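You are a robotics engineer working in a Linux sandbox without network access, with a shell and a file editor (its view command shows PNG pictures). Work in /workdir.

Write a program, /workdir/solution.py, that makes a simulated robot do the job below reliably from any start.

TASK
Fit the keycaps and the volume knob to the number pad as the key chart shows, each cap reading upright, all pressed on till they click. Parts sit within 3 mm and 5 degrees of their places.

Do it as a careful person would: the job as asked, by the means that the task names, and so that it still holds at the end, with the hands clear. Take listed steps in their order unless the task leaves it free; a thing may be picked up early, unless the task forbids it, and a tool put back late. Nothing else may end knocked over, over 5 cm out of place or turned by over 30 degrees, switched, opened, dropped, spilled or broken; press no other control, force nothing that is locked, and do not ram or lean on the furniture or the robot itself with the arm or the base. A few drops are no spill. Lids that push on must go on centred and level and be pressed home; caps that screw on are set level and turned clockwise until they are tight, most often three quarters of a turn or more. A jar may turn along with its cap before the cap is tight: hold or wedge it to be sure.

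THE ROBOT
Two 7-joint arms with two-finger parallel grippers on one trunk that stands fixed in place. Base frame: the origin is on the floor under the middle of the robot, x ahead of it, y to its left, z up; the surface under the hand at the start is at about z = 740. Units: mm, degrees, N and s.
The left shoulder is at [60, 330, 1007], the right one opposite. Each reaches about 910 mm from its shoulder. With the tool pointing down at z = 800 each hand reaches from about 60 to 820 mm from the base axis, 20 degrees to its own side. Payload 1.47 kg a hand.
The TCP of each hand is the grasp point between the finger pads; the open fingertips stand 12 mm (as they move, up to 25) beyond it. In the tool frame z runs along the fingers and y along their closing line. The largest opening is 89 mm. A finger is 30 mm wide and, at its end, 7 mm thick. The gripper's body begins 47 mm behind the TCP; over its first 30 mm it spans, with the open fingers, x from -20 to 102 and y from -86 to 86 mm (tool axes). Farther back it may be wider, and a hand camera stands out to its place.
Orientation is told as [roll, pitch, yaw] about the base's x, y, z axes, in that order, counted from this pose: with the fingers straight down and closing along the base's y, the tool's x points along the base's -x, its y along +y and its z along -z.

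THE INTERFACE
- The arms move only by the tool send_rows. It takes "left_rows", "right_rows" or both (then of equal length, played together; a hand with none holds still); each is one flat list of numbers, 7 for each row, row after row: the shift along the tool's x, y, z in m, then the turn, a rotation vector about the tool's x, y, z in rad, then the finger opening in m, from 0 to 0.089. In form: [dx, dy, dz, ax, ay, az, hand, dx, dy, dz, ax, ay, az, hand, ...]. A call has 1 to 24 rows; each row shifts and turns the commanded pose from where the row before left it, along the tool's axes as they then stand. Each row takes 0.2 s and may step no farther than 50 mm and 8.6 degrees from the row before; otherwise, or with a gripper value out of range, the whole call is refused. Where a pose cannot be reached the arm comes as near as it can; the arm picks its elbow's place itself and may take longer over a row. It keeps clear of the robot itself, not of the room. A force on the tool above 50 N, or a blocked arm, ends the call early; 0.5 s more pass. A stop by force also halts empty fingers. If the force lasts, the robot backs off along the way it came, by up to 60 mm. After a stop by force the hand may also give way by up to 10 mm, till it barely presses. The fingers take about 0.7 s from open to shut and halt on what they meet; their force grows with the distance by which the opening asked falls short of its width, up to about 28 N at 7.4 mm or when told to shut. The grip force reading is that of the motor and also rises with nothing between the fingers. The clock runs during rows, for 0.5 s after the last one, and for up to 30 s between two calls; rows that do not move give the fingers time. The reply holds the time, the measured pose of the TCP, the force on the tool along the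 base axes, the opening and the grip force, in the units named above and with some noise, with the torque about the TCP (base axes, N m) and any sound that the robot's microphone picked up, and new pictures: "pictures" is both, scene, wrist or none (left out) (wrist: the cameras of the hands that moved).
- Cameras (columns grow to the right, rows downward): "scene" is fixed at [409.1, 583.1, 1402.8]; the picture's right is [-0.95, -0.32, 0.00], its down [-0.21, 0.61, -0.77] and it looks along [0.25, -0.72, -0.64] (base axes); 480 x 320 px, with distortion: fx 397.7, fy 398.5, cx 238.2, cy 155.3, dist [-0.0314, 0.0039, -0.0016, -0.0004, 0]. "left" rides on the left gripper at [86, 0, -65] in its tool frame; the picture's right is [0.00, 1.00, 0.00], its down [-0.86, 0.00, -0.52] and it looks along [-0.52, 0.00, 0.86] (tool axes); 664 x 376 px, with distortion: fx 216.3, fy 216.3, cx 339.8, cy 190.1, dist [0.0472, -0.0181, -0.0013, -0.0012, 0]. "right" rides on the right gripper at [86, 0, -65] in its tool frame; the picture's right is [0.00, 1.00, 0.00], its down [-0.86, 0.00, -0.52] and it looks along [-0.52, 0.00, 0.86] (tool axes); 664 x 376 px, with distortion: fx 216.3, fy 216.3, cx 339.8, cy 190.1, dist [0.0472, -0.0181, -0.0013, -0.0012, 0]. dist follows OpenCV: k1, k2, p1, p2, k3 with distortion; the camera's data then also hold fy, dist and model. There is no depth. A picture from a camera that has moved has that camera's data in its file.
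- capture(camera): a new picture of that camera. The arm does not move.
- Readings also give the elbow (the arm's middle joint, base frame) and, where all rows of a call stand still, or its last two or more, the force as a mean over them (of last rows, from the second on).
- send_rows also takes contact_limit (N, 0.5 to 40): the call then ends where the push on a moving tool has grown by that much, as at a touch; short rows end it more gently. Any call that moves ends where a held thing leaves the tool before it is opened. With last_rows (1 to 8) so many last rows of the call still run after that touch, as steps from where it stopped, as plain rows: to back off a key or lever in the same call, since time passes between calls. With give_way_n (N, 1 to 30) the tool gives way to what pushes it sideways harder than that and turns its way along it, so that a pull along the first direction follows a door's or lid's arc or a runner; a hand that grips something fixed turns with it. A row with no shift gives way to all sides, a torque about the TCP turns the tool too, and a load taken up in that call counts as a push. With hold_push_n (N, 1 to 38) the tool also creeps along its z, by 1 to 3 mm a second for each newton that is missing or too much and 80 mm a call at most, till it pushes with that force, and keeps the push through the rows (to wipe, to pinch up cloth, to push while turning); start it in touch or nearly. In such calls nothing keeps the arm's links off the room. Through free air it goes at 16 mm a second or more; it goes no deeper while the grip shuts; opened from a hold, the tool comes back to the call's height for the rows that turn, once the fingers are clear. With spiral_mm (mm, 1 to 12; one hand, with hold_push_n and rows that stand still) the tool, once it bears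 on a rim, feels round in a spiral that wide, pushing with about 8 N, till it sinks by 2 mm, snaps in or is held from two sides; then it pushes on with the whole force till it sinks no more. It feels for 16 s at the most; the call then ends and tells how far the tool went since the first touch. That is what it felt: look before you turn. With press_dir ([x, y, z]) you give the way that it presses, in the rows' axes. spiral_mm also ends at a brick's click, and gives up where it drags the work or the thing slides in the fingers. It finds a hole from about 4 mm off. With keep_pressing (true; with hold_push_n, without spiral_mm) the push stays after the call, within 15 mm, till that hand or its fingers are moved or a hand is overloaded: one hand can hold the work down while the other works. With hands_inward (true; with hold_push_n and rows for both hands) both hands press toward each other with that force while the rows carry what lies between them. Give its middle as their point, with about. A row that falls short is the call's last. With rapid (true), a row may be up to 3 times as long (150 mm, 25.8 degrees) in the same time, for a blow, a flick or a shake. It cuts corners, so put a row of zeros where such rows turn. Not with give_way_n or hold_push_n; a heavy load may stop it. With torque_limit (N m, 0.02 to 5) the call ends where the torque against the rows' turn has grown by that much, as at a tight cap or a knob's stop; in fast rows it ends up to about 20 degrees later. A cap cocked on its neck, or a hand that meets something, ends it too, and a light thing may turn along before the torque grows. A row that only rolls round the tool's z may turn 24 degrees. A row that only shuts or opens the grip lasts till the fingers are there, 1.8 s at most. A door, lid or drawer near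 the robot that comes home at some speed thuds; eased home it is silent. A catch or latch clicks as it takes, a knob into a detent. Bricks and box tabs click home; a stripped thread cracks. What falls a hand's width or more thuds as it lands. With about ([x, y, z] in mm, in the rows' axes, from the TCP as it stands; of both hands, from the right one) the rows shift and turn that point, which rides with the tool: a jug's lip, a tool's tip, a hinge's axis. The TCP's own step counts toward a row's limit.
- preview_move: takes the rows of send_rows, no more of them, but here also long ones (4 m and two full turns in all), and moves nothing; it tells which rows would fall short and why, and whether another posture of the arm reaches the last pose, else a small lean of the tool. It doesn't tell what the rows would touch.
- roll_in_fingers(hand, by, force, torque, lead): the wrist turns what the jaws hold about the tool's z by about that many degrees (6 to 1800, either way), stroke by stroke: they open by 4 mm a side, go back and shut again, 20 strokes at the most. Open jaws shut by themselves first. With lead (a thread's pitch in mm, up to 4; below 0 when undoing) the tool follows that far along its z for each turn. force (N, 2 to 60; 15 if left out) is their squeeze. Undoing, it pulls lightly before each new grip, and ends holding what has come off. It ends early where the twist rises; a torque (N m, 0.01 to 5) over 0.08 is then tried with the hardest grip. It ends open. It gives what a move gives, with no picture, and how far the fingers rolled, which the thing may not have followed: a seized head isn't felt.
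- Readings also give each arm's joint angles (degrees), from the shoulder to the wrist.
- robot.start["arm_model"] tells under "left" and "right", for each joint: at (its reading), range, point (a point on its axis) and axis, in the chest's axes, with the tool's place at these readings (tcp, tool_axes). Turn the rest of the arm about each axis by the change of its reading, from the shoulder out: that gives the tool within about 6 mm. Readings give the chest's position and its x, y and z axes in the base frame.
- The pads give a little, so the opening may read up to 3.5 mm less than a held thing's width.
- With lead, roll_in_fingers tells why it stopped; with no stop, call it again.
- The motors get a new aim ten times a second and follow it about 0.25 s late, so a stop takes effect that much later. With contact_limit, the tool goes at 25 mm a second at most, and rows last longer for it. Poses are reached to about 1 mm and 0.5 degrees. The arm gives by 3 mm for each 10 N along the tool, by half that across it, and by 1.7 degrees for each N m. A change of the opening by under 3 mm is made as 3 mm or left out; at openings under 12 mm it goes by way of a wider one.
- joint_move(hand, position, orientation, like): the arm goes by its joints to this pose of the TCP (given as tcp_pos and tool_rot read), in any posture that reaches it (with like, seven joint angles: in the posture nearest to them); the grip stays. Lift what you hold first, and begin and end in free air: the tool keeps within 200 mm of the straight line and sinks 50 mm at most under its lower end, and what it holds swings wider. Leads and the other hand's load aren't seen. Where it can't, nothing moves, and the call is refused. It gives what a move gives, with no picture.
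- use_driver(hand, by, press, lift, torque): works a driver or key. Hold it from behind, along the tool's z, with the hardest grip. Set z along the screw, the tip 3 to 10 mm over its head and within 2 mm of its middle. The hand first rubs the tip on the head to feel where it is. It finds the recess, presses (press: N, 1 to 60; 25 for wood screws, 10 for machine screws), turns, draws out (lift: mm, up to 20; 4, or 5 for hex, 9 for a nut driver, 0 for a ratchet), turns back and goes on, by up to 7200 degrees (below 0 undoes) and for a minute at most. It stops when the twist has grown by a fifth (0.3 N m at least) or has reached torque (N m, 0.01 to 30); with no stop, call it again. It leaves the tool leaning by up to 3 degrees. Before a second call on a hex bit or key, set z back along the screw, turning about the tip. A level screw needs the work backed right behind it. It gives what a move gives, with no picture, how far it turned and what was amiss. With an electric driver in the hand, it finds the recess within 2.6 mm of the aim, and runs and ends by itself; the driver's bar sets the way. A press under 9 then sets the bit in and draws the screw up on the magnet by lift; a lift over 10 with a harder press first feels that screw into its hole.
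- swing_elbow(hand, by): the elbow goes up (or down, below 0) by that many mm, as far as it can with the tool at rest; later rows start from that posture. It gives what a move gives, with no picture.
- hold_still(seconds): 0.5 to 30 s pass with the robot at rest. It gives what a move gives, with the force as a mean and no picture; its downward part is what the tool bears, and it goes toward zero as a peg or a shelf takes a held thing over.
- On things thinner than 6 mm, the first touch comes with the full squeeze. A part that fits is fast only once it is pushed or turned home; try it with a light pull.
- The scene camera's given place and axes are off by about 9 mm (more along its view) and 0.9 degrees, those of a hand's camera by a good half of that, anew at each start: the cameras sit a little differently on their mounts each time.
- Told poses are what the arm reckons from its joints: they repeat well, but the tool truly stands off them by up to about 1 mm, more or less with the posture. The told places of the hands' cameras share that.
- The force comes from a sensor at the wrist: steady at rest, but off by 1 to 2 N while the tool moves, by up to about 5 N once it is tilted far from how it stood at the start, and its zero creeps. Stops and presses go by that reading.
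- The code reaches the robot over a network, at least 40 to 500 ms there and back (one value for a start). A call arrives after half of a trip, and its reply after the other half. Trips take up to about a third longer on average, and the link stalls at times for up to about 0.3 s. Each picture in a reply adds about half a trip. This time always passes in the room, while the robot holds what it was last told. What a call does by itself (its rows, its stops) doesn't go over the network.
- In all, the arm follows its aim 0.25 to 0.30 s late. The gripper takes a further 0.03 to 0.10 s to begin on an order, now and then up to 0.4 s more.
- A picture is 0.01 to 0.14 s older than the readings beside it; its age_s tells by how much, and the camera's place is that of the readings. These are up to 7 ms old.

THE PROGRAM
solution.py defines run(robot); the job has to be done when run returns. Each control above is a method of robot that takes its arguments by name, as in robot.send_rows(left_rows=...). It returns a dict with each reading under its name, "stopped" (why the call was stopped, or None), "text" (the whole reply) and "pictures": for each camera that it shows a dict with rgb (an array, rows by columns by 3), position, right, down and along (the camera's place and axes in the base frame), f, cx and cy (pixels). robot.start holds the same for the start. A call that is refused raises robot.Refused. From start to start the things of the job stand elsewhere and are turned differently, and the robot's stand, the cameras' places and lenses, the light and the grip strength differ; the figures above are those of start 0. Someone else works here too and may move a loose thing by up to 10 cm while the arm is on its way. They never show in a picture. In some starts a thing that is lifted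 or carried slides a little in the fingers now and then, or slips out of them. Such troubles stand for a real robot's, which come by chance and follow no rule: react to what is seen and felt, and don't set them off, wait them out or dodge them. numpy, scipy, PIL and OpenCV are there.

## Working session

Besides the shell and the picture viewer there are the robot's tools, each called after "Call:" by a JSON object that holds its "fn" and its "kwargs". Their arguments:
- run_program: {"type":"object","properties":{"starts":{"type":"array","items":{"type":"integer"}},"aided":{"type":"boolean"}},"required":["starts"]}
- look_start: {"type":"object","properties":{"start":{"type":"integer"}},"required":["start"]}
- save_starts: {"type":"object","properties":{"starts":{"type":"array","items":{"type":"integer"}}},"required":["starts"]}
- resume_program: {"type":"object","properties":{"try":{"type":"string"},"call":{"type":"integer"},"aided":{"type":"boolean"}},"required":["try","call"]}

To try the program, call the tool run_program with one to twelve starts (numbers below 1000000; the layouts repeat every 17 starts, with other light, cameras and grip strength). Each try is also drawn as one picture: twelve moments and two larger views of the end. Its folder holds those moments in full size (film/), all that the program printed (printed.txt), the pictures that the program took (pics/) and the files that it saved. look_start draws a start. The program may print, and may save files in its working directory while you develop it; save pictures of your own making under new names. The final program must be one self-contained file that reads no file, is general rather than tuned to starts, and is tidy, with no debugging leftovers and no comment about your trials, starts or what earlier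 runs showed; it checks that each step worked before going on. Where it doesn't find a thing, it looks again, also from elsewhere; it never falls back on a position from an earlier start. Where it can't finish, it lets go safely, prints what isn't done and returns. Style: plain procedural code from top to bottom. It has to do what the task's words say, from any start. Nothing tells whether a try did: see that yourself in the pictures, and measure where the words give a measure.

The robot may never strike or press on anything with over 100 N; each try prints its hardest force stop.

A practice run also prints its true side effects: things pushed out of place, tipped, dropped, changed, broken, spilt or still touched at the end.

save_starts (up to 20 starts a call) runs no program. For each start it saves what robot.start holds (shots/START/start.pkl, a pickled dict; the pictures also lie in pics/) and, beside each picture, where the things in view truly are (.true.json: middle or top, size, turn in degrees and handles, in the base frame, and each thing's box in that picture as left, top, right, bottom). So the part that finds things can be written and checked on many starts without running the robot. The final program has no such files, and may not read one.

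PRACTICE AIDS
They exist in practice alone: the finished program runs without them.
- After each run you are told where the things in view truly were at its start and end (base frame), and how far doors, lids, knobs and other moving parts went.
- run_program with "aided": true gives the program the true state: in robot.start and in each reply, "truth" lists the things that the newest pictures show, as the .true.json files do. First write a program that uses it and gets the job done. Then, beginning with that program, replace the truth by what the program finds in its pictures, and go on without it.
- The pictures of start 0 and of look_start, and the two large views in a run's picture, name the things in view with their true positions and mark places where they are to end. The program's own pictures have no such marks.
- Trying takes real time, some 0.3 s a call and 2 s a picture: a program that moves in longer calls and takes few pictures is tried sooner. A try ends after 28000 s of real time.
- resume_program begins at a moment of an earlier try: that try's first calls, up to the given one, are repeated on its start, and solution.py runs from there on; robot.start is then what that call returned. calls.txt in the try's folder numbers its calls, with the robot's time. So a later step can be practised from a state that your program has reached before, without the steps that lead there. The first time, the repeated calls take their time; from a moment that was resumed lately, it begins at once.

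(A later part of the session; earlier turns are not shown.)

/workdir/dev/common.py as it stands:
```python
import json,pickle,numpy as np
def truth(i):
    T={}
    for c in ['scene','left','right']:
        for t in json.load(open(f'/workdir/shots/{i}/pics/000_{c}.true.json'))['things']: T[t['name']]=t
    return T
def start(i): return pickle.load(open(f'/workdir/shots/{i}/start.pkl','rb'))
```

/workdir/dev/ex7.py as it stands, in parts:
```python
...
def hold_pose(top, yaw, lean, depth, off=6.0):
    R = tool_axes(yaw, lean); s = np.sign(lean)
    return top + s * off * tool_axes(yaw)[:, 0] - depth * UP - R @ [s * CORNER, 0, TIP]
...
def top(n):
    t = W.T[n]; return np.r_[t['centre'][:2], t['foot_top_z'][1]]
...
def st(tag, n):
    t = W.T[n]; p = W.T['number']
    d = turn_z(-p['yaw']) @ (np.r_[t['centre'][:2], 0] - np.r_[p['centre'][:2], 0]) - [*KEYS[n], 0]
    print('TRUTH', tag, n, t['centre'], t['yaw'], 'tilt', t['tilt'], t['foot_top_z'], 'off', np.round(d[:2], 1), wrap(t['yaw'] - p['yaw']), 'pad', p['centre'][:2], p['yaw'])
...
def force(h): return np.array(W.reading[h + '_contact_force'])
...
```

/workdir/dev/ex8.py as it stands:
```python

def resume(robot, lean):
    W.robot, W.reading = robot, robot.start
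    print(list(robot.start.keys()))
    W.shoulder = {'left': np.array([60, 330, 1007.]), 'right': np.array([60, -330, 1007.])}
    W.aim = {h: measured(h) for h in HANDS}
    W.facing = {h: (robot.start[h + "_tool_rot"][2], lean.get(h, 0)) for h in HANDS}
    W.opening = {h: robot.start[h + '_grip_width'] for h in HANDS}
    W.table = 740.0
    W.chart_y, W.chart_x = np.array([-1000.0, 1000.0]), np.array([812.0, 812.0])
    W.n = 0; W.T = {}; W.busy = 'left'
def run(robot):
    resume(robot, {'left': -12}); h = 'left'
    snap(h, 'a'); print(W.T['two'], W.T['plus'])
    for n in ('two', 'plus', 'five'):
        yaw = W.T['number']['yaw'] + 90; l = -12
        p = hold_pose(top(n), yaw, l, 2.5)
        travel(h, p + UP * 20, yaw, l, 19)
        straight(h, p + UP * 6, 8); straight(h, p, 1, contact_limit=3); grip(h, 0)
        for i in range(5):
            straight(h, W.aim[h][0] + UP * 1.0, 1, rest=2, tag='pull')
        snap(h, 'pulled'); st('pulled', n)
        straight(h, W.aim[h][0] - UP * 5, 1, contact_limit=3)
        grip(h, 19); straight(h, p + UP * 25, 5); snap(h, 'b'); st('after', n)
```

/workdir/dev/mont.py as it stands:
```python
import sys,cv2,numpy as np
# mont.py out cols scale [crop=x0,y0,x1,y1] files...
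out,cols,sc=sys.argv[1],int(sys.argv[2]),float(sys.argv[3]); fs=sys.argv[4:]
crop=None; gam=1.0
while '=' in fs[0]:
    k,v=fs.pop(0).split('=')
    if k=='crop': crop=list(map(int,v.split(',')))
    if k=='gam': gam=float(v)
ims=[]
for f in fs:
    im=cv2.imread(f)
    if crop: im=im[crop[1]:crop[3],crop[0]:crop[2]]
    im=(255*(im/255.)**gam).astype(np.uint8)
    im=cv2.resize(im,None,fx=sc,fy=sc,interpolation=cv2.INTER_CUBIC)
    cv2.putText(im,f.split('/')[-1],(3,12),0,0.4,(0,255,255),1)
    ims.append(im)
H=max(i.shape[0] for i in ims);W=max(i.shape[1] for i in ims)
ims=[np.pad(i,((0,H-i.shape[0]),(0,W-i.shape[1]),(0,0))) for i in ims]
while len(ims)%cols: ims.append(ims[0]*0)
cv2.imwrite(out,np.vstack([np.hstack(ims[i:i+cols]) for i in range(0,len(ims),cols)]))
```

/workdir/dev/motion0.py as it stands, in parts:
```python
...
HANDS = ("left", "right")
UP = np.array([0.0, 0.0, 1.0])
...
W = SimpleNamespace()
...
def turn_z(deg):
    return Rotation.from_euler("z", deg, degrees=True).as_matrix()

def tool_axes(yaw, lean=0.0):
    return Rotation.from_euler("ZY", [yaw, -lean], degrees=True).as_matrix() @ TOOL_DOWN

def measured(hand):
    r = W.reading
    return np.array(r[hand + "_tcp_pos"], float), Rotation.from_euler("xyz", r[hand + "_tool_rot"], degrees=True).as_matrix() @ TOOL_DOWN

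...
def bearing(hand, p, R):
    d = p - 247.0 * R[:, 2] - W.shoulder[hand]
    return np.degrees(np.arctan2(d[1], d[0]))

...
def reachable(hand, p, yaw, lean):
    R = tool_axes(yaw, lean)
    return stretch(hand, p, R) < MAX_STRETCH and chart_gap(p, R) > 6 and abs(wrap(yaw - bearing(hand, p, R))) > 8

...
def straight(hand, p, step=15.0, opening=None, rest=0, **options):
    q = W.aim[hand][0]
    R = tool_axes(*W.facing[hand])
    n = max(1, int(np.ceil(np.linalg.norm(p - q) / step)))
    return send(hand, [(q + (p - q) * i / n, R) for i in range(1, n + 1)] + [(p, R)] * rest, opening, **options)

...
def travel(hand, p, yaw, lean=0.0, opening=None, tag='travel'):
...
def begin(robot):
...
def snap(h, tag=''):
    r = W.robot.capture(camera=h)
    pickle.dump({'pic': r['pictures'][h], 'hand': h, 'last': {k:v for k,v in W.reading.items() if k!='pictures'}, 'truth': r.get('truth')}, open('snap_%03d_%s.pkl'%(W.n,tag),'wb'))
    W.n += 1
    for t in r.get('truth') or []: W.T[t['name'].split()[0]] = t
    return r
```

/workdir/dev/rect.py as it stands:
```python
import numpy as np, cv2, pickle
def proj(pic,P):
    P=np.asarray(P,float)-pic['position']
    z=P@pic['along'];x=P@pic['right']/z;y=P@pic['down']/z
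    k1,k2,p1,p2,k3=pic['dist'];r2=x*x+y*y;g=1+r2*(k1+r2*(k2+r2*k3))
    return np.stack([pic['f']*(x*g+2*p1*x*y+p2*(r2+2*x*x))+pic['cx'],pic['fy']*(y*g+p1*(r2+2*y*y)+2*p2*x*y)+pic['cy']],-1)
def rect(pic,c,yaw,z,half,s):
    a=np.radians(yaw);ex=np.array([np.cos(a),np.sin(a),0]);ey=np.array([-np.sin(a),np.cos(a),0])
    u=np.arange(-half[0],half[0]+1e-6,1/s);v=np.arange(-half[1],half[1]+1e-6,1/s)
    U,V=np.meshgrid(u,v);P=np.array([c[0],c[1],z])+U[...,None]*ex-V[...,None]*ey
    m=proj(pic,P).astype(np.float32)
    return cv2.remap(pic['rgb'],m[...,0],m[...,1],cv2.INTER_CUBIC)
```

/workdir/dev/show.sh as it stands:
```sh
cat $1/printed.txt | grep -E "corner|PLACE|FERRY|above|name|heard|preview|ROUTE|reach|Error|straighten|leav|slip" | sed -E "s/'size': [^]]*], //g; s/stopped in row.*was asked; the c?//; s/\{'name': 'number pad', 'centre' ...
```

```bash
cd /workdir; cat runs/011_start18/printed.txt | cut -c1-300 | sed -E 's/J \[[^]]*\]//; s/stopped in row.*was asked; the c?//' | head -50
```

```text
['stopped', 'text', 'time', 'left_tcp_pos', 'left_tool_rot', 'left_contact_force', 'left_ft_torque', 'left_grip_width', 'left_grip_force', 'left_joint angles', 'left_elbow', 'right_tcp_pos', 'right_tool_rot', 'right_contact_force', 'right_ft_torque', 'right_grip_width', 'right_grip_force', 'right_jo
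{'name': 'two keycap', 'centre': [730.0, 18.0, 764.0], 'size': [17.0, 17.0, 12.0], 'yaw': 42.0, 'tilt': 0, 'foot_top_z': [758.0, 770.0]} {'name': 'plus keycap', 'centre': [748.0, 64.0, 764.0], 'size': [17.0, 17.0, 12.0], 'yaw': 42.0, 'tilt': 0, 'foot_top_z': [758.0, 770.0]}
  t576.3 l travel [732.2, 15.2, 814.7] [-0.1, 12.1, 131.7] F [0.0, -0.5, 0.2] w 18.7   ['stops so far: 6']
  t577.5 l  [732.7, 15.5, 800.7] [-0.2, 12.1, 131.7] F [0.4, 0.1, 0.9] w 18.7   ['stops so far: 6']
  t579.7 l  [731.9, 14.4, 797.3] [-0.1, 12.0, 131.7] F [-0.8, -1.3, 1.2] w 18.7  STOP  ['stops so far: 6']
  t580.8 l grip [732.5, 15.9, 797.0] [-0.1, 12.0, 131.8] F [0.0, -0.3, 0.5] w 0.0  STOP stopped in row 3 (left hand): the held thing left the tool; the commanded pose is now the  ['stops so far: 6']
  t582.1 l pull [732.6, 15.9, 798.3] [-0.1, 12.1, 131.7] F [-0.1, -0.3, 0.4] w 0.0   ['stops so far: 6']
  t583.5 l pull [732.5, 15.7, 799.1] [-0.1, 12.1, 131.7] F [-0.2, -0.2, 0.5] w 0.0   ['stops so far: 6']
  t584.8 l pull [732.5, 15.9, 800.1] [-0.1, 12.1, 131.7] F [0.0, -0.2, 0.5] w 0.0   ['stops so far: 6']
  t586.1 l pull [732.6, 15.9, 801.1] [-0.1, 12.1, 131.7] F [0.0, -0.2, 0.4] w 0.0   ['stops so far: 6']
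  t587.4 l pull [732.6, 15.9, 802.3] [-0.1, 12.1, 131.7] F [0.1, -0.4, 0.5] w 0.0   ['stops so far: 6']
TRUTH pulled two [734.0, 20.0, 764.0] 44.0 tilt 0 [758.0, 770.0] off [ 0.2 -1.1] 0.0 pad [723.0, 47.0] 44.0
  t589.4 l  [732.3, 15.8, 797.0] [-0.1, 12.0, 131.7] F [0.2, -0.1, 0.7] w 0.0   ['stops so far: 6']
  t591.1 l grip [732.3, 15.8, 797.1] [-0.1, 12.0, 131.7] F [-0.1, -0.4, 0.6] w 18.7   ['stops so far: 6']
  t592.9 l  [732.0, 15.0, 820.2] [-0.1, 12.1, 131.7] F [0.3, -0.5, 0.4] w 18.7   ['stops so far: 6']
TRUTH after two [734.0, 20.0, 764.0] 44.0 tilt 0 [758.0, 770.0] off [ 0.2 -1.1] 0.0 pad [723.0, 47.0] 44.0
  t595.1 l travel [753.2, 63.8, 815.4] [-0.1, 12.0, 133.8] F [0.1, -0.6, 0.6] w 18.7   ['stops so far: 6']
  t596.2 l  [753.7, 63.2, 800.9] [-0.1, 12.0, 133.7] F [0.3, -0.2, 0.4] w 18.7   ['stops so far: 6']
  t598.4 l  [754.4, 64.3, 796.9] [-0.1, 12.0, 133.7] F [1.3, 0.1, 0.6] w 18.7  STOP  ['stops so far: 6']
  t600.0 l grip [753.9, 63.0, 796.8] [-0.1, 12.0, 133.8] F [-0.2, -0.8, 0.4] w 13.2   ['stops so far: 6']
  t601.3 l pull [753.9, 63.1, 798.0] [-0.1, 12.0, 133.8] F [0.1, -0.4, 0.3] w 13.2   ['stops so far: 6']
  t602.6 l pull [753.8, 63.2, 798.9] [-0.2, 12.0, 133.7] F [0.3, -0.4, 0.5] w 13.2   ['stops so far: 6']
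  t603.9 l pull [753.8, 63.0, 800.1] [-0.2, 12.0, 133.7] F [0.3, -0.6, 0.5] w 13.2   ['stops so far: 6']
  t605.2 l pull [754.0, 63.1, 801.0] [-0.2, 12.0, 133.7] F [0.3, -0.6, 0.5] w 13.2   ['stops so far: 6']
  t606.5 l pull [754.1, 62.7, 802.1] [-0.2, 12.0, 133.7] F [0.0, -0.5, 0.3] w 13.2   ['stops so far: 6']
TRUTH pulled plus [751.0, 66.0, 770.0] 44.0 tilt 0 [764.0, 776.0] off [ 0.3 -1.8] 0.0 pad [723.0, 47.0] 44.0
  t608.9 l  [753.8, 63.3, 798.0] [-0.2, 12.0, 133.7] F [0.7, -0.4, 0.7] w 13.2  STOP  ['stops so far: 6']
  t610.4 l grip [753.9, 63.6, 797.9] [-0.2, 12.0, 133.7] F [1.0, 0.5, 0.4] w 18.7   ['stops so far: 6']
  t612.1 l  [753.2, 63.4, 819.6] [-0.1, 12.0, 133.7] F [0.1, -0.9, 0.3] w 19.1   ['stops so far: 6']
TRUTH after plus [751.0, 66.0, 766.0] 43.0 tilt 0 [760.0, 772.0] off [ 0.3 -1.8] -1.0 pad [723.0, 47.0] 44.0
  t614.3 l travel [721.6, 33.6, 815.8] [-0.2, 12.0, 133.7] F [0.1, -0.6, 0.6] w 19.1   ['stops so far: 6']
  t615.4 l  [721.0, 33.0, 802.0] [0.3, 12.2, 134.3] F [0.0, -0.4, 0.6] w 19.1   ['stops so far: 6']
  t617.3 l  [721.0, 33.1, 796.8] [0.3, 12.2, 134.3] F [-1.1, -1.0, 3.3] w 18.7   ['stops so far: 6']
  t618.9 l grip [720.9, 33.5, 795.9] [0.4, 12.2, 134.4] F [-0.2, 0.4, 1.8] w 14.7   ['stops so far: 6']
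  t620.2 l pull [721.0, 33.4, 796.0] [0.5, 12.0, 134.3] F [-2.0, 1.2, -0.3] w 14.7   ['stops so far: 6']
  t621.5 l pull [721.4, 33.4, 796.6] [0.3, 12.2, 134.4] F [0.1, 0.5, -2.8] w 14.7   ['stops so far: 6']
  t622.8 l pull [721.4, 33.3, 797.7] [0.4, 12.3, 134.4] F [0.2, -0.1, -3.2] w 14.7   ['stops so far: 6']
  t624.1 l pull [721.6, 33.5, 798.6] [0.4, 12.3, 134.4] F [0.2, 0.2, -3.5] w 14.7   ['stops so far: 6']
  t625.4 l pull [721.7, 33.0, 800.0] [0.4, 12.3, 134.4] F [0.1, 0.2, -3.5] w 14.3   ['stops so far: 6']
TRUTH pulled five [719.0, 35.0, 768.0] 46.0 tilt 1 [762.0, 774.0] off [-0.2 -0.4] 2.0 pad [724.0, 46.0] 44.0
  t627.4 l  [721.4, 32.4, 796.4] [0.1, 12.2, 134.3] F [-1.4, -0.4, -0.1] w 14.3   ['stops so far: 6']
  t629.0 l grip [721.7, 32.7, 796.6] [0.2, 12.3, 134.4] F [-0.1, -2.2, 0.7] w 18.7   ['stops so far: 6']
  t630.7 l  [721.3, 33.8, 821.0] [0.2, 12.2, 134.4] F [0.1, -0.5, 0.2] w 19.1   ['stops so far: 6']
TRUTH after five [720.0, 35.0, 765.0] 46.0 tilt 0 [759.0, 771.0] off [ 0.5 -1.1] 2.0 pad [724.0, 46.0] 44.0
```

```bash
cd /workdir && cat > dev/ex9.py <<'E'

def push(h, n, yaw, l, dx, dy, fmax):
    p = hold_pose(top(n) + tool_axes(yaw)[:, 0] * dx + tool_axes(yaw)[:, 1] * dy, yaw, l, 0, 0)
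    travel(h, p + UP * 12, yaw, l, 0)
    straight(h, p + UP * 5, 8, rest=3); zero = force(h)
    straight(h, p - UP * 3, 1, contact_limit=2, tag='touch')
    z0 = measured(h)[0]
    inward = (W.shoulder[h] - p) * [1, 1, 0]; inward /= np.linalg.norm(inward)
    step, deep, F = 5, 0, np.zeros(3); heard = False
    for _ in range(6):
        straight(h, W.aim[h][0] - step * UP + 0.33 * step * inward + F * [1, 1, 0] / 2.5, 2.5, rest=2, tag='press')
        deep += step; F = force(h) - zero
        heard = 'snap' in W.reading['text']
        if heard or F[2] > fmax: break
    snap(h, 'loaded'); print('TRY', n, dx, dy, 'SNAP' if heard else 'no', np.round(F, 1), 'z %.1f' % measured(h)[0][2], 'T', W.reading[h + '_ft_torque']); st('loaded', n)
    straight(h, p + UP * 2, 5, rest=1); straight(h, p + UP * 12, 15)
    return heard
def run(robot):
    resume(robot, {'left': -12}); h = 'left'
    snap(h, 'a')
    for n, seq in (('two', [(0, 0), (2, 0), (-2, 0), (4, 0), (-4, 0), (0, 3), (0, -3)]), ('plus', [(0, 0), (-2, 0), (2, 0), (-4, 0), (4, 0), (0, 3), (0, -3)])):
        for dx, dy in seq:
            if push(h, n, W.T['number']['yaw'] + 90, -12, dx, dy, 22): break
E
sed -n '1,/^def run/p' dev/ex8.py | sed '$d' > dev/res.py; cat dev/motion0.py dev/ex7.py dev/res.py dev/ex9.py > solution.py
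```

```text
(no output)
```

Call:
{"fn": "resume_program", "kwargs": {"try": "runs/010_start18", "call": 363, "aided": true}}

```text
start 18: the program ran to its end; ended at 608 s after 24 calls; force stops 0; side effects: none; picture: runs/012_start18/film.png
truly, at the start (base frame, mm): number pad middle [715.0, 48.0, 754.0], turned 42.0 degrees; volume knob middle [490.0, -46.0, 747.0], turned -154.0 degrees; seven keycap middle [583.0, -28.0, 746.0], turned -144.0 degrees; eight keycap middle [728.0, 279.0, 746.0], turned 93.0 degrees; nine keycap middle [535.0, 151.0, 746.0], turned -36.0 degrees; minus keycap middle [552.0, 28.0, 746.0], turned -127.0 degrees; four keycap middle [553.0, 95.0, 746.0], turned -127.0 degrees; five keycap middle [617.0, 212.0, 746.0], turned -48.0 degrees; six keycap middle [764.0, 171.0, 746.0], turned -161.0 degrees; plus keycap middle [715.0, 199.0, 746.0], turned -7.0 degrees; one keycap middle [741.0, -149.0, 746.0], turned 79.0 degrees; two keycap middle [580.0, 147.0, 746.0], turned 13.0 degrees; three keycap middle [513.0, 38.0, 746.0], turned -168.0 degrees; enter keycap middle [665.0, -115.0, 746.0], turned -41.0 degrees; zero keycap middle [446.0, 210.0, 746.0], turned 3.0 degrees; point keycap middle [569.0, 200.0, 746.0], turned -120.0 degrees
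truly, at the end (base frame, mm): number pad middle [720.0, 45.0, 754.0], turned 42.0 degrees; seven keycap middle [583.0, -28.0, 746.0], turned -144.0 degrees; eight keycap middle [799.0, 233.0, 746.0], turned 74.0 degrees; minus keycap middle [552.0, 28.0, 746.0], turned -127.0 degrees; four keycap middle [553.0, 95.0, 746.0], turned -127.0 degrees; five keycap middle [715.0, 34.0, 765.0], turned 44.0 degrees; six keycap middle [732.0, 49.0, 765.0], turned 43.0 degrees; one keycap middle [741.0, -149.0, 746.0], turned 79.0 degrees; two keycap middle [730.0, 18.0, 765.0], turned 42.0 degrees; three keycap middle [746.0, 33.0, 765.0], turned 43.0 degrees; enter keycap middle [770.0, 39.0, 765.0], turned 42.0 degrees; zero keycap middle [737.0, -6.0, 765.0], turned 43.0 degrees; point keycap middle [771.0, -35.0, 746.0], turned 9.0 degrees; key chart middle [919.0, 90.0, 873.0], turned -90.0 degrees; battery shell middle [615.0, -430.0, 748.0], turned -90.0 degrees; cell rest middle [660.0, -635.0, 743.0], turned -90.0 degrees
 l press [736.3, 11.1, 797.1] [-0.3, 12.6, 131.7] F [0.6, -1.2, 10.0] w 0.0 J [16, 62, 17, 55, -12, 53, -20]  ['stops so far: 6']
  t585.2 l press [736.2, 10.9, 796.9] [-0.5, 12.7, 131.7] F [0.1, -0.3, 14.3] w 0.0 J [16, 62, 17, 55, -12, 53, -20]  ['stops so far: 6']
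  t586.9 l press [736.1, 10.9, 796.9] [-0.6, 13.1, 131.7] F [0.8, -1.5, 18.6] w 0.0 J [15, 62, 17, 56, -12, 52, -20]  ['heard: snap', 'stops so far: 6']
TRY two 0 0 SNAP [ 0.6 -1.1 18.2] z 796.9 T [0.15, 0.14, 0.03]
TRUTH loaded two [730.0, 18.0, 764.0] 42.0 tilt 0 [758.0, 770.0] off [ 0.4 -0.8] 0.0 pad [720.0, 45.0] 42.0
  t589.2 l  [736.8, 10.7, 799.3] [-0.1, 12.0, 131.7] F [0.4, -0.3, 0.4] w 0.0 J [16, 63, 16, 53, -12, 55, -20]  ['stops so far: 6']
  t590.1 l  [736.5, 10.8, 809.8] [-0.1, 12.0, 131.7] F [-0.1, -0.5, 0.1] w 0.0 J [16, 62, 17, 53, -12, 56, -20]  ['stops so far: 6']
  t592.0 l travel [754.8, 57.0, 809.3] [-0.1, 12.0, 131.8] F [0.4, -0.5, 0.3] w 0.0 J [12, 62, 17, 53, -11, 56, -24]  ['stops so far: 6']
  t593.5 l  [754.4, 57.1, 802.8] [-0.1, 12.0, 131.7] F [0.3, -0.7, 0.5] w 0.0 J [12, 62, 17, 53, -11, 55, -24]  ['stops so far: 6']
  t596.0 l touch [754.6, 57.0, 797.1] [-0.1, 12.0, 131.7] F [-0.1, -0.3, 0.9] w 0.0 J [12, 63, 17, 53, -11, 55, -24] STOP stopped in row 8 (left hand): the force on the tool changed by as much as was asked; the c ['stops so far: 6']
  t597.7 l press [754.8, 56.9, 796.9] [-0.2, 12.2, 131.7] F [-0.7, 0.1, 5.8] w 0.0 J [12, 63, 17, 54, -11, 54, -24]  ['stops so far: 6']
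  t599.4 l press [754.7, 57.2, 796.8] [0.0, 12.6, 131.8] F [0.0, -0.6, 10.0] w 0.0 J [11, 62, 17, 54, -11, 54, -25]  ['stops so far: 6']
  t601.1 l press [754.2, 57.5, 796.7] [-0.1, 12.9, 131.8] F [1.1, -0.9, 15.0] w 0.0 J [11, 62, 17, 56, -11, 53, -25]  ['stops so far: 6']
  t602.8 l press [754.1, 57.5, 796.7] [-0.3, 13.1, 131.8] F [0.2, -0.6, 19.0] w 0.0 J [11, 62, 17, 56, -11, 52, -24]  ['stops so far: 6']
  t604.5 l press [754.0, 57.5, 796.7] [-0.6, 13.4, 131.8] F [1.6, -1.2, 23.4] w 0.0 J [11, 61, 17, 57, -11, 51, -24]  ['heard: snap', 'stops so far: 6']
TRY plus 0 0 SNAP [ 1.3 -0.5 22.9] z 796.7 T [0.17, 0.11, 0.01]
TRUTH loaded plus [748.0, 64.0, 764.0] 42.0 tilt 0 [758.0, 770.0] off [ 0.5 -0.6] 0.0 pad [720.0, 45.0] 42.0
  t607.0 l  [755.1, 57.0, 799.3] [0.3, 12.0, 131.9] F [-0.1, -0.4, 0.2] w 0.0 J [12, 63, 17, 52, -11, 56, -25]  ['stops so far: 6']
  t608.0 l  [754.5, 57.3, 809.6] [0.3, 12.0, 132.0] F [-0.2, -0.3, 0.4] w 0.0 J [12, 62, 17, 53, -10, 56, -25]  ['stops so far: 6']
```

```bash
cd /workdir; grep -E "^TRY|^TRUTH" runs/012_start18/printed.txt | cut -c1-300
```

```text
TRY two 0 0 SNAP [ 0.6 -1.1 18.2] z 796.9 T [0.15, 0.14, 0.03]
TRUTH loaded two [730.0, 18.0, 764.0] 42.0 tilt 0 [758.0, 770.0] off [ 0.4 -0.8] 0.0 pad [720.0, 45.0] 42.0
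TRY plus 0 0 SNAP [ 1.3 -0.5 22.9] z 796.7 T [0.17, 0.11, 0.01]
TRUTH loaded plus [748.0, 64.0, 764.0] 42.0 tilt 0 [758.0, 770.0] off [ 0.5 -0.6] 0.0 pad [720.0, 45.0] 42.0
```

Call:
{"fn": "save_starts", "kwargs": {"starts": [19,20,22,23,24,25,26,27,28,29,30,31,32,33,35,36,37,38,39,40]}}

```text
shots/19: start.pkl, pics/000_scene.true.json, pics/000_right.true.json, pics/000_left.true.json
shots/20: start.pkl, pics/000_scene.true.json, pics/000_right.true.json, pics/000_left.true.json
shots/22: start.pkl, pics/000_scene.true.json, pics/000_right.true.json, pics/000_left.true.json
shots/23: start.pkl, pics/000_scene.true.json, pics/000_right.true.json, pics/000_left.true.json
shots/24: start.pkl, pics/000_scene.true.json, pics/000_right.true.json, pics/000_left.true.json
shots/25: start.pkl, pics/000_scene.true.json, pics/000_right.true.json, pics/000_left.true.json
shots/26: start.pkl, pics/000_scene.true.json, pics/000_right.true.json, pics/000_left.true.json
shots/27: start.pkl, pics/000_scene.true.json, pics/000_right.true.json, pics/000_left.true.json
shots/28: start.pkl, pics/000_scene.true.json, pics/000_right.true.json, pics/000_left.true.json
shots/29: start.pkl, pics/000_scene.true.json, pics/000_right.true.json, pics/000_left.true.json
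shots/30: start.pkl, pics/000_scene.true.json, pics/000_right.true.json, pics/000_left.true.json
shots/31: start.pkl, pics/000_scene.true.json, pics/000_right.true.json, pics/000_left.true.json
shots/32: start.pkl, pics/000_scene.true.json, pics/000_right.true.json, pics/000_left.true.json
shots/33: start.pkl, pics/000_scene.true.json, pics/000_right.true.json, pics/000_left.true.json
shots/35: start.pkl, pics/000_scene.true.json, pics/000_right.true.json, pics/000_left.true.json
shots/36: start.pkl, pics/000_scene.true.json, pics/000_right.true.json, pics/000_left.true.json
shots/37: start.pkl, pics/000_scene.true.json, pics/000_right.true.json, pics/000_left.true.json
shots/38: start.pkl, pics/000_scene.true.json, pics/000_right.true.json, pics/000_left.true.json
shots/39: start.pkl, pics/000_scene.true.json, pics/000_right.true.json, pics/000_left.true.json
shots/40: start.pkl, pics/000_scene.true.json, pics/000_right.true.json, pics/000_left.true.json
```

```bash
cd /workdir && python dev/mont.py v/a.png 4 0.5 $(for i in 0 1 2 3 4 5 6 7 8 9 10 11 12 13 14 15 16 17 19 20 22 23 24 25 26 27 28 29 30 31 32 33; do echo shots/$i/pics/000_left.png; done)
```

```text
(no output)
```

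View /workdir/v/a.png

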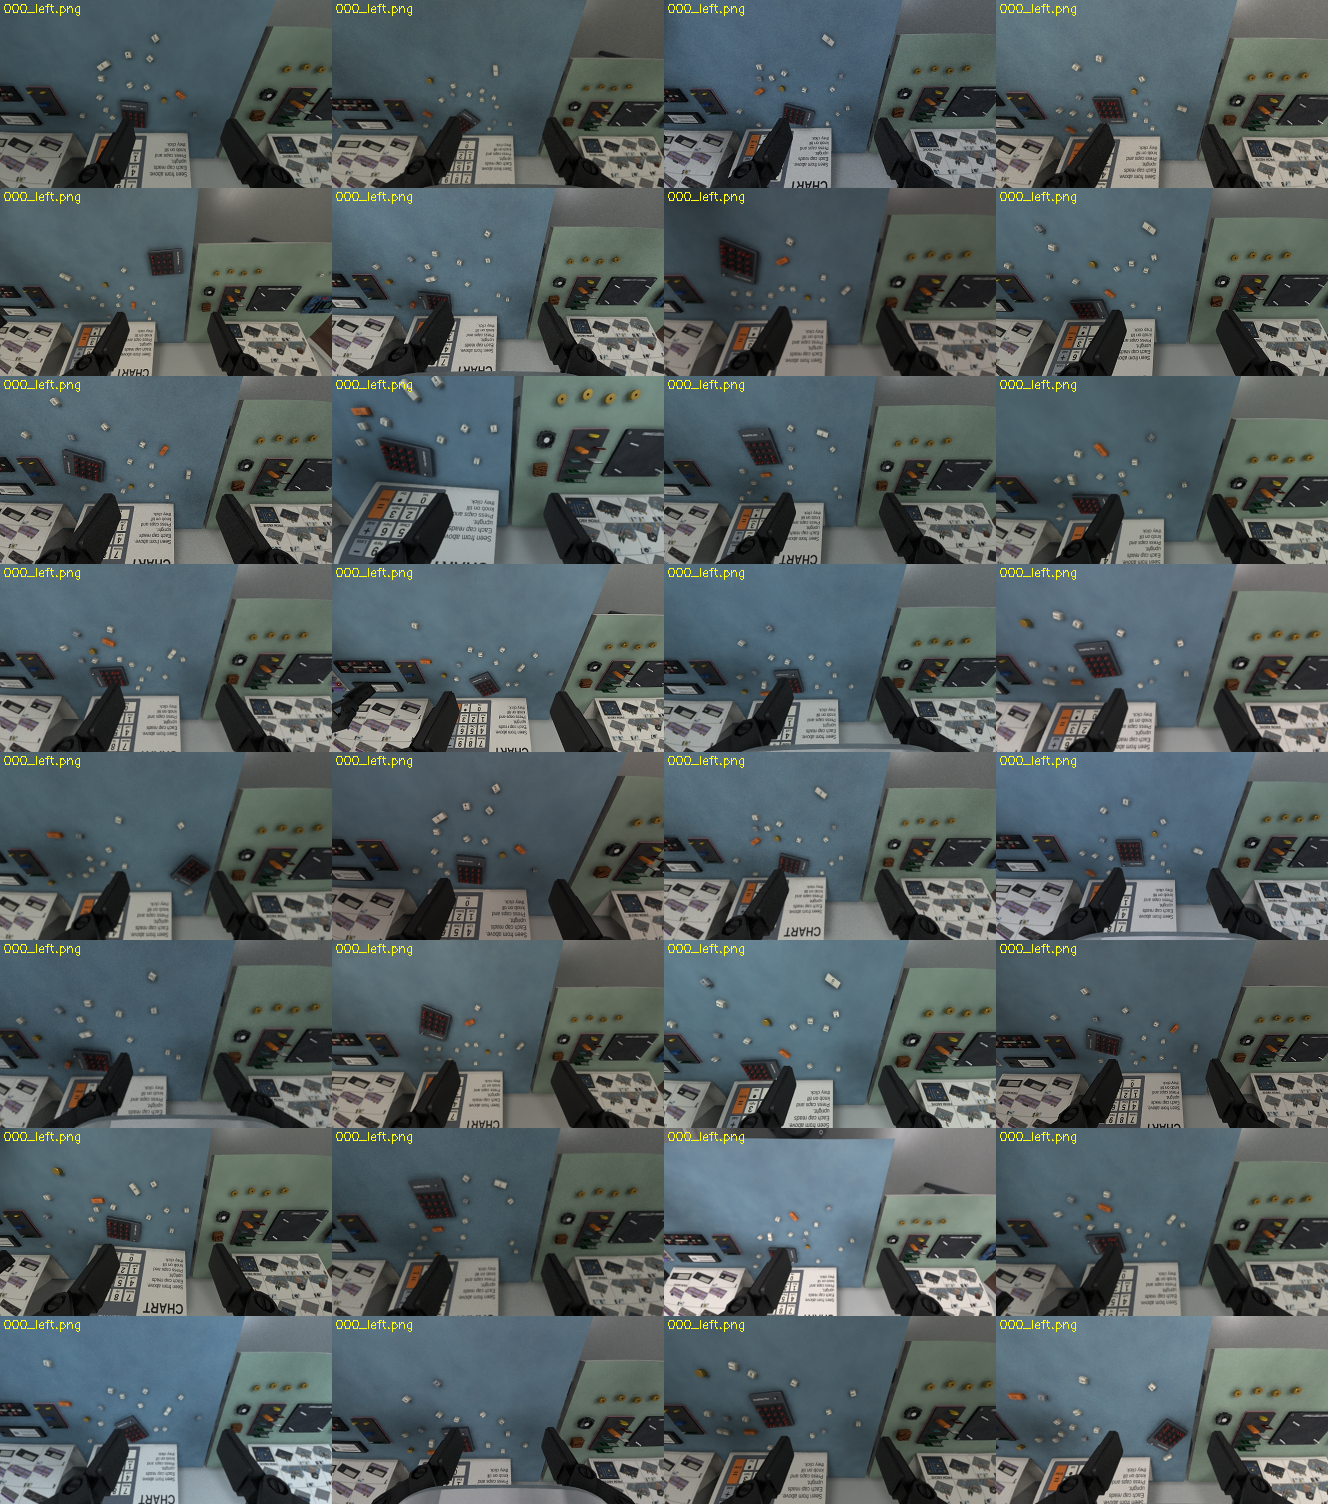

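```bash
cd /workdir && python - <<'E'
import sys; sys.path.insert(0,'dev')
from common import *
import os
for i in sorted(map(int,os.listdir('shots'))):
    s=start(i); T=truth(i)
    print(i,i%17,s['left_tcp_pos'],s['left_tool_rot'],s['right_tcp_pos'],s['right_tool_rot'],s['chest position'], np.round(s['left_joint angles'][2]), np.round(s['right_joint angles'][2]))
print(s.keys()); print({k:v for k,v in s['pictures']['left'].items() if k!='rgb'})
E
```

```text
0 0 [444.9, 126.7, 1019.7] [0.0, 0.0, 0.1] [386.8, -255.5, 1089.3] [-0.3, -0.1, -0.1] [0.0, -0.1, 1006.9] -12.0 -41.0
1 1 [399.6, 233.8, 1074.5] [-0.1, 0.0, 0.0] [450.5, -105.3, 1048.1] [0.0, 0.0, 0.0] [-0.1, -0.2, 1007.1] -44.0 -1.0
2 2 [424.6, 184.4, 1057.9] [0.0, -0.1, 0.0] [529.6, -239.3, 980.4] [0.0, -0.1, -0.2] [0.0, -0.1, 1007.1] -15.0 91.0
3 3 [420.7, 191.9, 1027.0] [0.1, 0.0, 0.0] [427.6, -177.7, 1077.3] [0.0, -0.1, 0.0] [0.0, -0.1, 1006.9] -15.0 -48.0
4 4 [365.7, 283.6, 1089.3] [0.0, 0.1, 0.0] [448.0, -117.4, 1013.1] [0.1, -0.1, -0.1] [-0.1, -0.1, 1006.9] -30.0 -7.0
5 5 [410.3, 214.0, 1074.7] [0.0, 0.0, 0.1] [442.4, -137.0, 1019.5] [0.0, -0.1, 0.0] [0.0, -0.2, 1007.0] -15.0 -28.0
6 6 [442.7, 137.0, 1022.6] [0.1, -0.2, -0.3] [460.7, -356.4, 1039.8] [-0.1, 0.0, 0.0] [0.1, 0.1, 1007.0] -12.0 52.0
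7 7 [435.8, 156.0, 1045.8] [0.0, 0.0, 0.1] [468.7, -229.7, 994.0] [0.0, 0.0, 0.0] [-0.0, -0.2, 1007.1] -14.0 -68.0
8 8 [444.0, 131.0, 1057.9] [-0.2, -0.1, -0.1] [392.2, -246.2, 1090.5] [0.1, -0.1, 0.0] [0.0, 0.1, 1006.9] -27.0 -42.0
9 9 [558.5, 240.0, 993.7] [0.0, 0.0, 0.1] [426.6, -178.7, 1024.5] [0.0, 0.0, 0.1] [-0.0, -0.2, 1006.9] -92.0 -50.0
10 10 [434.8, 159.2, 1064.2] [0.0, 0.0, 0.1] [414.3, -204.6, 1033.0] [0.3, 0.2, -0.1] [-0.1, 0.1, 1007.1] -14.0 -48.0
11 11 [455.8, 304.3, 988.8] [0.1, 0.0, -0.1] [448.7, -111.4, 1012.5] [0.0, 0.0, 0.1] [0.0, 0.0, 1007.0] 59.0 -1.0
12 12 [419.1, 196.0, 1048.7] [0.0, 0.0, 0.0] [418.7, -197.2, 1063.1] [-0.1, 0.0, 0.0] [0.0, 0.0, 1007.1] -15.0 -47.0
13 13 [372.1, 123.5, 1079.8] [0.1, 0.1, 0.1] [454.0, -199.5, 980.3] [0.0, 0.0, 0.0] [0.0, 0.0, 1007.0] -22.0 -67.0
14 14 [443.7, 131.3, 1039.4] [0.0, 0.0, 0.0] [394.4, -241.6, 1086.1] [0.1, 0.0, 0.1] [-0.1, -0.1, 1007.1] -23.0 -42.0
15 15 [446.8, 119.7, 995.8] [-0.1, 0.1, 0.3] [453.5, -220.9, 1010.1] [0.0, 0.0, 0.0] [0.1, -0.0, 1007.1] -12.0 -63.0
16 16 [473.1, 248.4, 998.5] [0.0, -0.1, 0.1] [369.8, -129.5, 1082.8] [0.0, 0.0, 0.0] [-0.0, 0.0, 1007.1] -65.0 -22.0
17 0 [453.2, 94.9, 1005.7] [0.0, 0.0, 0.1] [389.9, -248.8, 1089.9] [0.0, -0.1, 0.0] [-0.3, 0.2, 1007.1] 2.0 -41.0
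18 1 [413.3, 338.3, 1018.5] [0.0, 0.0, 0.0] [459.1, -57.6, 993.1] [0.0, 0.0, 0.0] [0.0, 0.1, 1006.9] 45.0 6.0
19 2 [414.3, 206.7, 1082.4] [0.0, 0.0, 0.1] [435.5, -156.9, 1062.9] [0.1, -0.1, 0.0] [0.2, 0.2, 1007.0] -34.0 -51.0
20 3 [444.4, 129.1, 1056.0] [0.0, 0.0, 0.1] [413.9, -206.6, 1088.6] [0.0, 0.0, 0.1] [-0.0, 0.1, 1006.9] -28.0 -46.0
22 5 [445.1, 222.5, 998.1] [0.1, 0.0, 0.0] [441.4, -139.0, 1000.9] [0.0, 0.0, 0.1] [0.0, -0.0, 1007.0] -54.0 -36.0
23 6 [378.9, 99.5, 1087.5] [0.0, 0.0, 0.0] [382.2, -261.4, 1089.6] [0.0, -0.1, 0.0] [0.2, -0.0, 1006.9] -6.0 -40.0
24 7 [450.5, 108.1, 989.3] [0.0, 0.0, 0.0] [572.5, -311.9, 1006.2] [0.0, 0.0, 0.0] [0.2, 0.2, 1006.9] 3.0 -88.0
25 8 [384.3, 74.4, 1064.2] [0.1, 0.1, 0.2] [433.1, -287.0, 1012.9] [0.1, 0.1, -0.1] [0.0, -0.1, 1007.0] -1.0 -50.0
26 9 [438.2, 150.4, 1064.3] [0.0, 0.0, 0.2] [518.9, -195.1, 991.2] [0.0, 0.0, 0.0] [-0.1, 0.1, 1007.2] -13.0 95.0
27 10 [449.1, 111.1, 1047.1] [0.0, 0.0, 0.0] [406.8, -220.2, 1044.1] [0.1, 0.0, 0.0] [0.2, 0.1, 1007.0] -3.0 -46.0
28 11 [362.3, 288.1, 1089.3] [0.1, 0.1, 0.0] [480.2, -118.4, 1022.1] [0.2, 0.0, -0.1] [-0.0, -0.2, 1007.0] -30.0 4.0
29 12 [426.0, 180.7, 1024.3] [0.0, 0.0, 0.1] [588.8, -194.3, 982.0] [0.0, 0.0, 0.0] [0.1, 0.1, 1007.1] -15.0 49.0
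30 13 [407.9, 217.2, 1071.0] [0.1, 0.0, 0.0] [420.4, -194.6, 1087.2] [0.0, -0.1, 0.0] [-0.1, 0.0, 1007.0] -15.0 -46.0
31 14 [448.3, 113.6, 991.2] [0.1, 0.1, 0.1] [414.7, -205.0, 1024.4] [0.0, 0.0, 0.1] [-0.1, -0.0, 1007.0] 3.0 -48.0
32 15 [451.3, 102.3, 995.6] [0.0, 0.0, 0.0] [397.2, -237.6, 1037.1] [0.0, -0.1, 0.0] [-0.1, 0.2, 1007.2] 3.0 -45.0
33 16 [478.4, 318.7, 983.5] [0.1, -0.1, 0.1] [447.2, -118.3, 995.1] [-0.1, 0.1, 0.0] [-0.0, 0.1, 1007.0] -64.0 -8.0
34 0 [446.3, 122.5, 1053.8] [0.0, 0.0, 0.1] [391.0, -247.3, 1090.1] [0.0, -0.2, 0.0] [0.1, 0.0, 1007.1] -12.0 -42.0
35 1 [427.8, 319.5, 1015.2] [0.0, 0.0, 0.0] [456.9, -73.8, 1047.9] [0.0, 0.0, 0.0] [-0.1, 0.0, 1006.7] 47.0 4.0
36 2 [467.8, 258.2, 996.9] [0.0, 0.0, 0.1] [379.7, -96.1, 1061.1] [0.0, 0.0, 0.0] [-0.1, -0.1, 1006.9] -64.0 -12.0
37 3 [438.4, 149.8, 1049.5] [-0.1, 0.0, 0.1] [416.4, -200.7, 1048.6] [-0.2, 0.0, -0.1] [-0.1, -0.0, 1007.0] -13.0 -47.0
38 4 [381.4, 262.7, 1086.4] [0.1, 0.0, 0.1] [375.1, -111.4, 1089.0] [0.0, 0.0, 0.0] [-0.1, 0.2, 1006.9] -35.0 -11.0
39 5 [433.6, 162.3, 1006.4] [0.0, 0.1, 0.1] [432.3, -165.4, 1014.0] [0.0, 0.0, 0.0] [-0.0, -0.2, 1007.2] -14.0 -51.0
40 6 [458.6, 63.0, 1002.3] [0.0, 0.0, 0.0] [457.2, -313.5, 1021.9] [0.0, 0.0, 0.2] [0.1, -0.1, 1006.8] 5.0 -54.0
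1001 15 [439.8, 144.7, 1010.0] [-0.1, 0.1, 0.4] [409.0, -216.6, 1037.6] [0.0, -0.1, 0.0] [-0.0, -0.1, 1007.0] -13.0 -47.0
dict_keys(['stopped', 'text', 'time', 'left_tcp_pos', 'left_tool_rot', 'left_contact_force', 'left_ft_torque', 'left_grip_width', 'left_grip_force', 'left_joint angles', 'left_elbow', 'right_tcp_pos', 'right_tool_rot', 'right_contact_force', 'right_ft_torque', 'right_grip_width', 'right_grip_force', 'right_joint angles', 'right_elbow', 'chest position', 'chest axes', 'pictures', 'arm_model'])
{'position': array([ 353.4,  145.1, 1074.9]), 'right': array([-0.0067,  1.    , -0.003 ]), 'down': array([0.8567, 0.0073, 0.5157]), 'along': array([ 0.5157,  0.0009, -0.8568]), 'f': 216.3, 'cx': 339.8, 'cy': 190.1, 'fy': 216.3, 'dist': array([ 0.0472, -0.0181, -0.0013, -0.0012,  0.    ]), 'model': 'radial', 'age_s': 0.111}
```

```bash
cd /workdir && cat > dev/t1.py <<'E'
import sys; sys.path.insert(0,'/workdir/dev')
from rect import *
import glob
from scipy.spatial.transform import Rotation as Rot
def corr(pic,c):
    A=np.array([pic['right'],pic['down'],pic['along']]).T
    U,_,Vt=np.linalg.svd(A);A=U@Vt
    B=A@Rot.from_rotvec(np.radians(c[3:6])).as_matrix()
    return dict(pic,position=pic['position']+A@c[:3],right=B[:,0],down=B[:,1],along=B[:,2])
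x=pickle.load(open('dev/x10.pkl','rb')); print(x)
ims=[]
for f in sorted(glob.glob('runs/004_start10/snap*pad.pkl'))[:24]:
    p=corr(pickle.load(open(f,'rb'))['pic'],x[:6])
    im=rect(p,x[6:8],x[9],755,(56,72),2)
    ims.append((255*(im/255)**.7).astype(np.uint8)[...,::-1])
cv2.imwrite('v/a.png',np.vstack([np.hstack(ims[i:i+6]) for i in range(0,24,6)]))
E
python dev/t1.py
```

```text
[-4.87342789e-01  4.15968775e-01 -1.68939918e+00 -1.66313348e-01
  7.71747207e-01 -1.05293652e-01  4.84701316e+02 -1.06406416e+02
  7.40000000e+02  9.44798111e+01  2.20031709e+01  1.80000000e+01
  2.35373486e+01]
```

View /workdir/v/a.png

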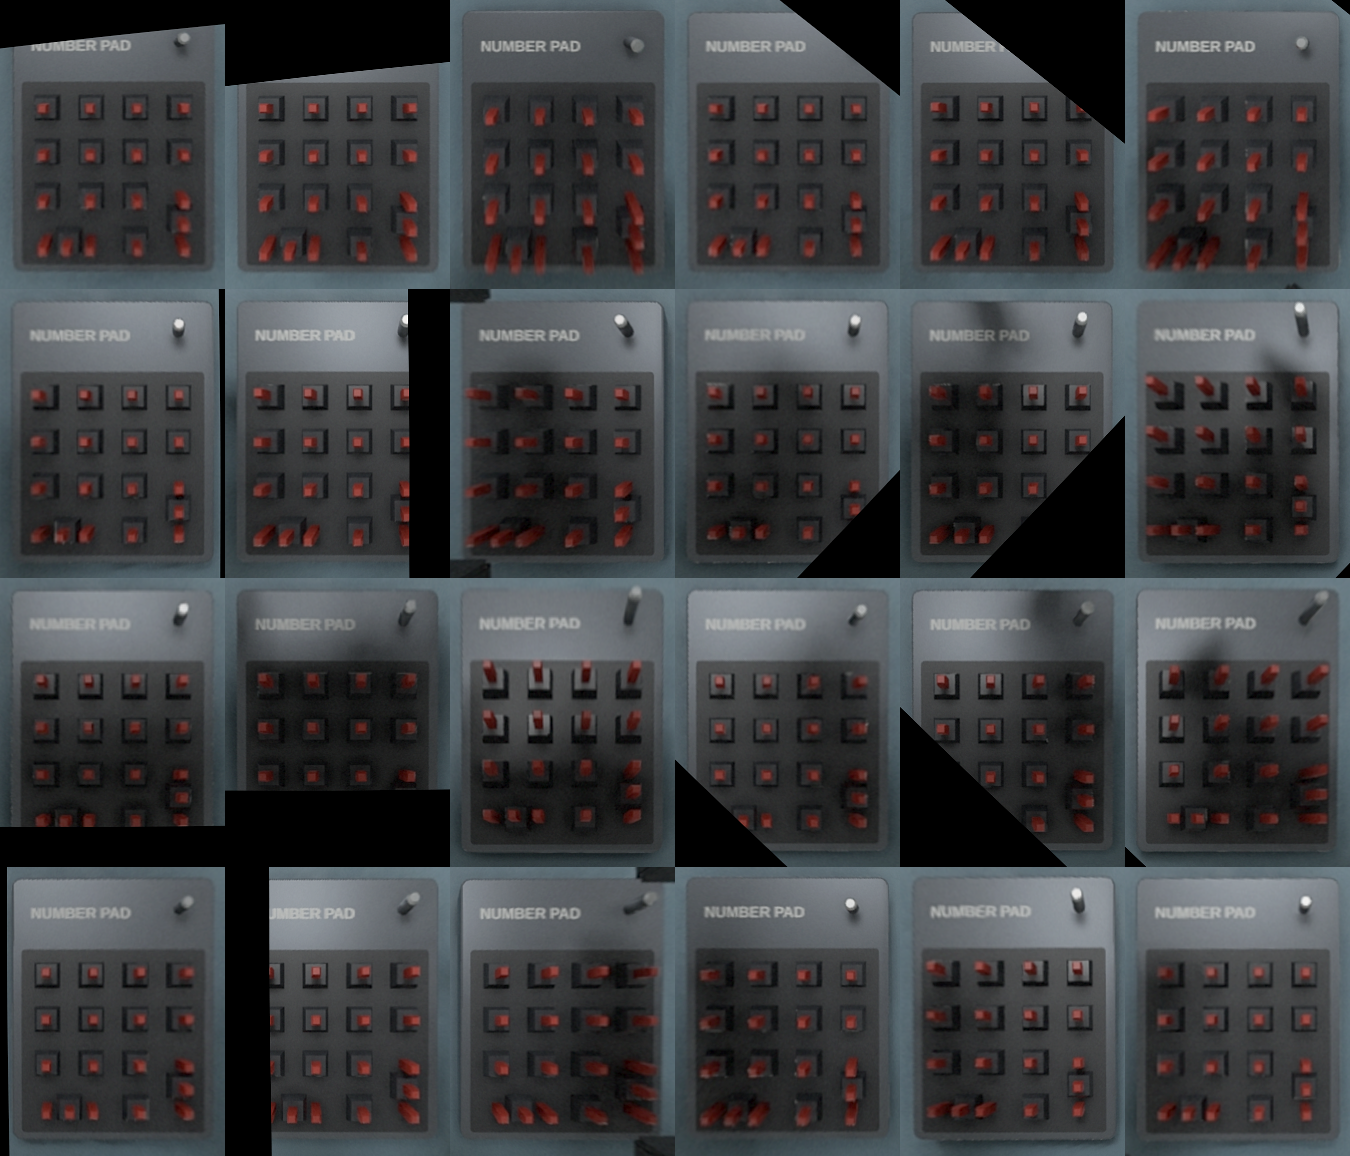

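```bash
cd /workdir && cat > dev/ex10.py <<'E'

def top(n):
    t = W.T[n]; return np.r_[t['centre'][:2], t['foot_top_z'][1]]
def park(h):
    s = 1 if h == 'left' else -1
    straight(h, W.aim[h][0] + UP * max(0, 880 - W.aim[h][0][2]), 30)
    travel(h, np.array([450, s * 520, 950.]), s * 90, 0, tag='park')
def views(h, tp, plan, tag):
    way = bearing(h, tp, tool_axes(0))
    for turn, ahead, side, z in plan:
        s = 1 if h == 'left' else -1
        yaw = way + s * turn
        p = (tp + turn_z(yaw) @ [86 - ahead, side, 0]) * [1, 1, 0] + UP * z
        if reachable(h, p, yaw, 0):
            travel(h, p, yaw, 0); snap(h, tag)
def run(robot):
    begin(robot); W.T = {t['name'].split()[0]: t for t in robot.start['truth']}
    for h in HANDS: park(h)
    for h in HANDS:
        s = 1 if h == 'left' else -1
        for y in (300, 140, -20):
            travel(h, np.array([590, s * (y + 86), 930.]), s * 90); snap(h, 'survey')
        names = [n for n in W.T if 'keycap' in W.T[n]['name']]
        n = min(names, key=lambda n: np.linalg.norm(top(n)[:2] - [500, s * 180]))
        views(h, top(n), [(60, 10, 0, 820), (130, 90, 0, 815), (190, 50, 60, 850), (250, 30, -50, 815), (310, 80, 0, 840)], 'cal')
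        for n in ('minus', 'plus', 'volume', 'enter'):
            if n in W.T and (top(n)[1] > 0) == (s > 0):
                k = W.n
                for turn in (300, 240, 180, 120, 60):
                    if W.n == k: views(h, top(n), [(turn, 45, 0, 815)], 'view_' + n)
        if (top('number')[1] > 0) == (s > 0):
            views(h, top('number'), [(180, 60, 0, 860), (90, 60, 0, 860), (30, 100, 0, 840)], 'pad')
        park(h)
E
cat dev/motion0.py dev/ex10.py > solution.py
```

```text
(no output)
```

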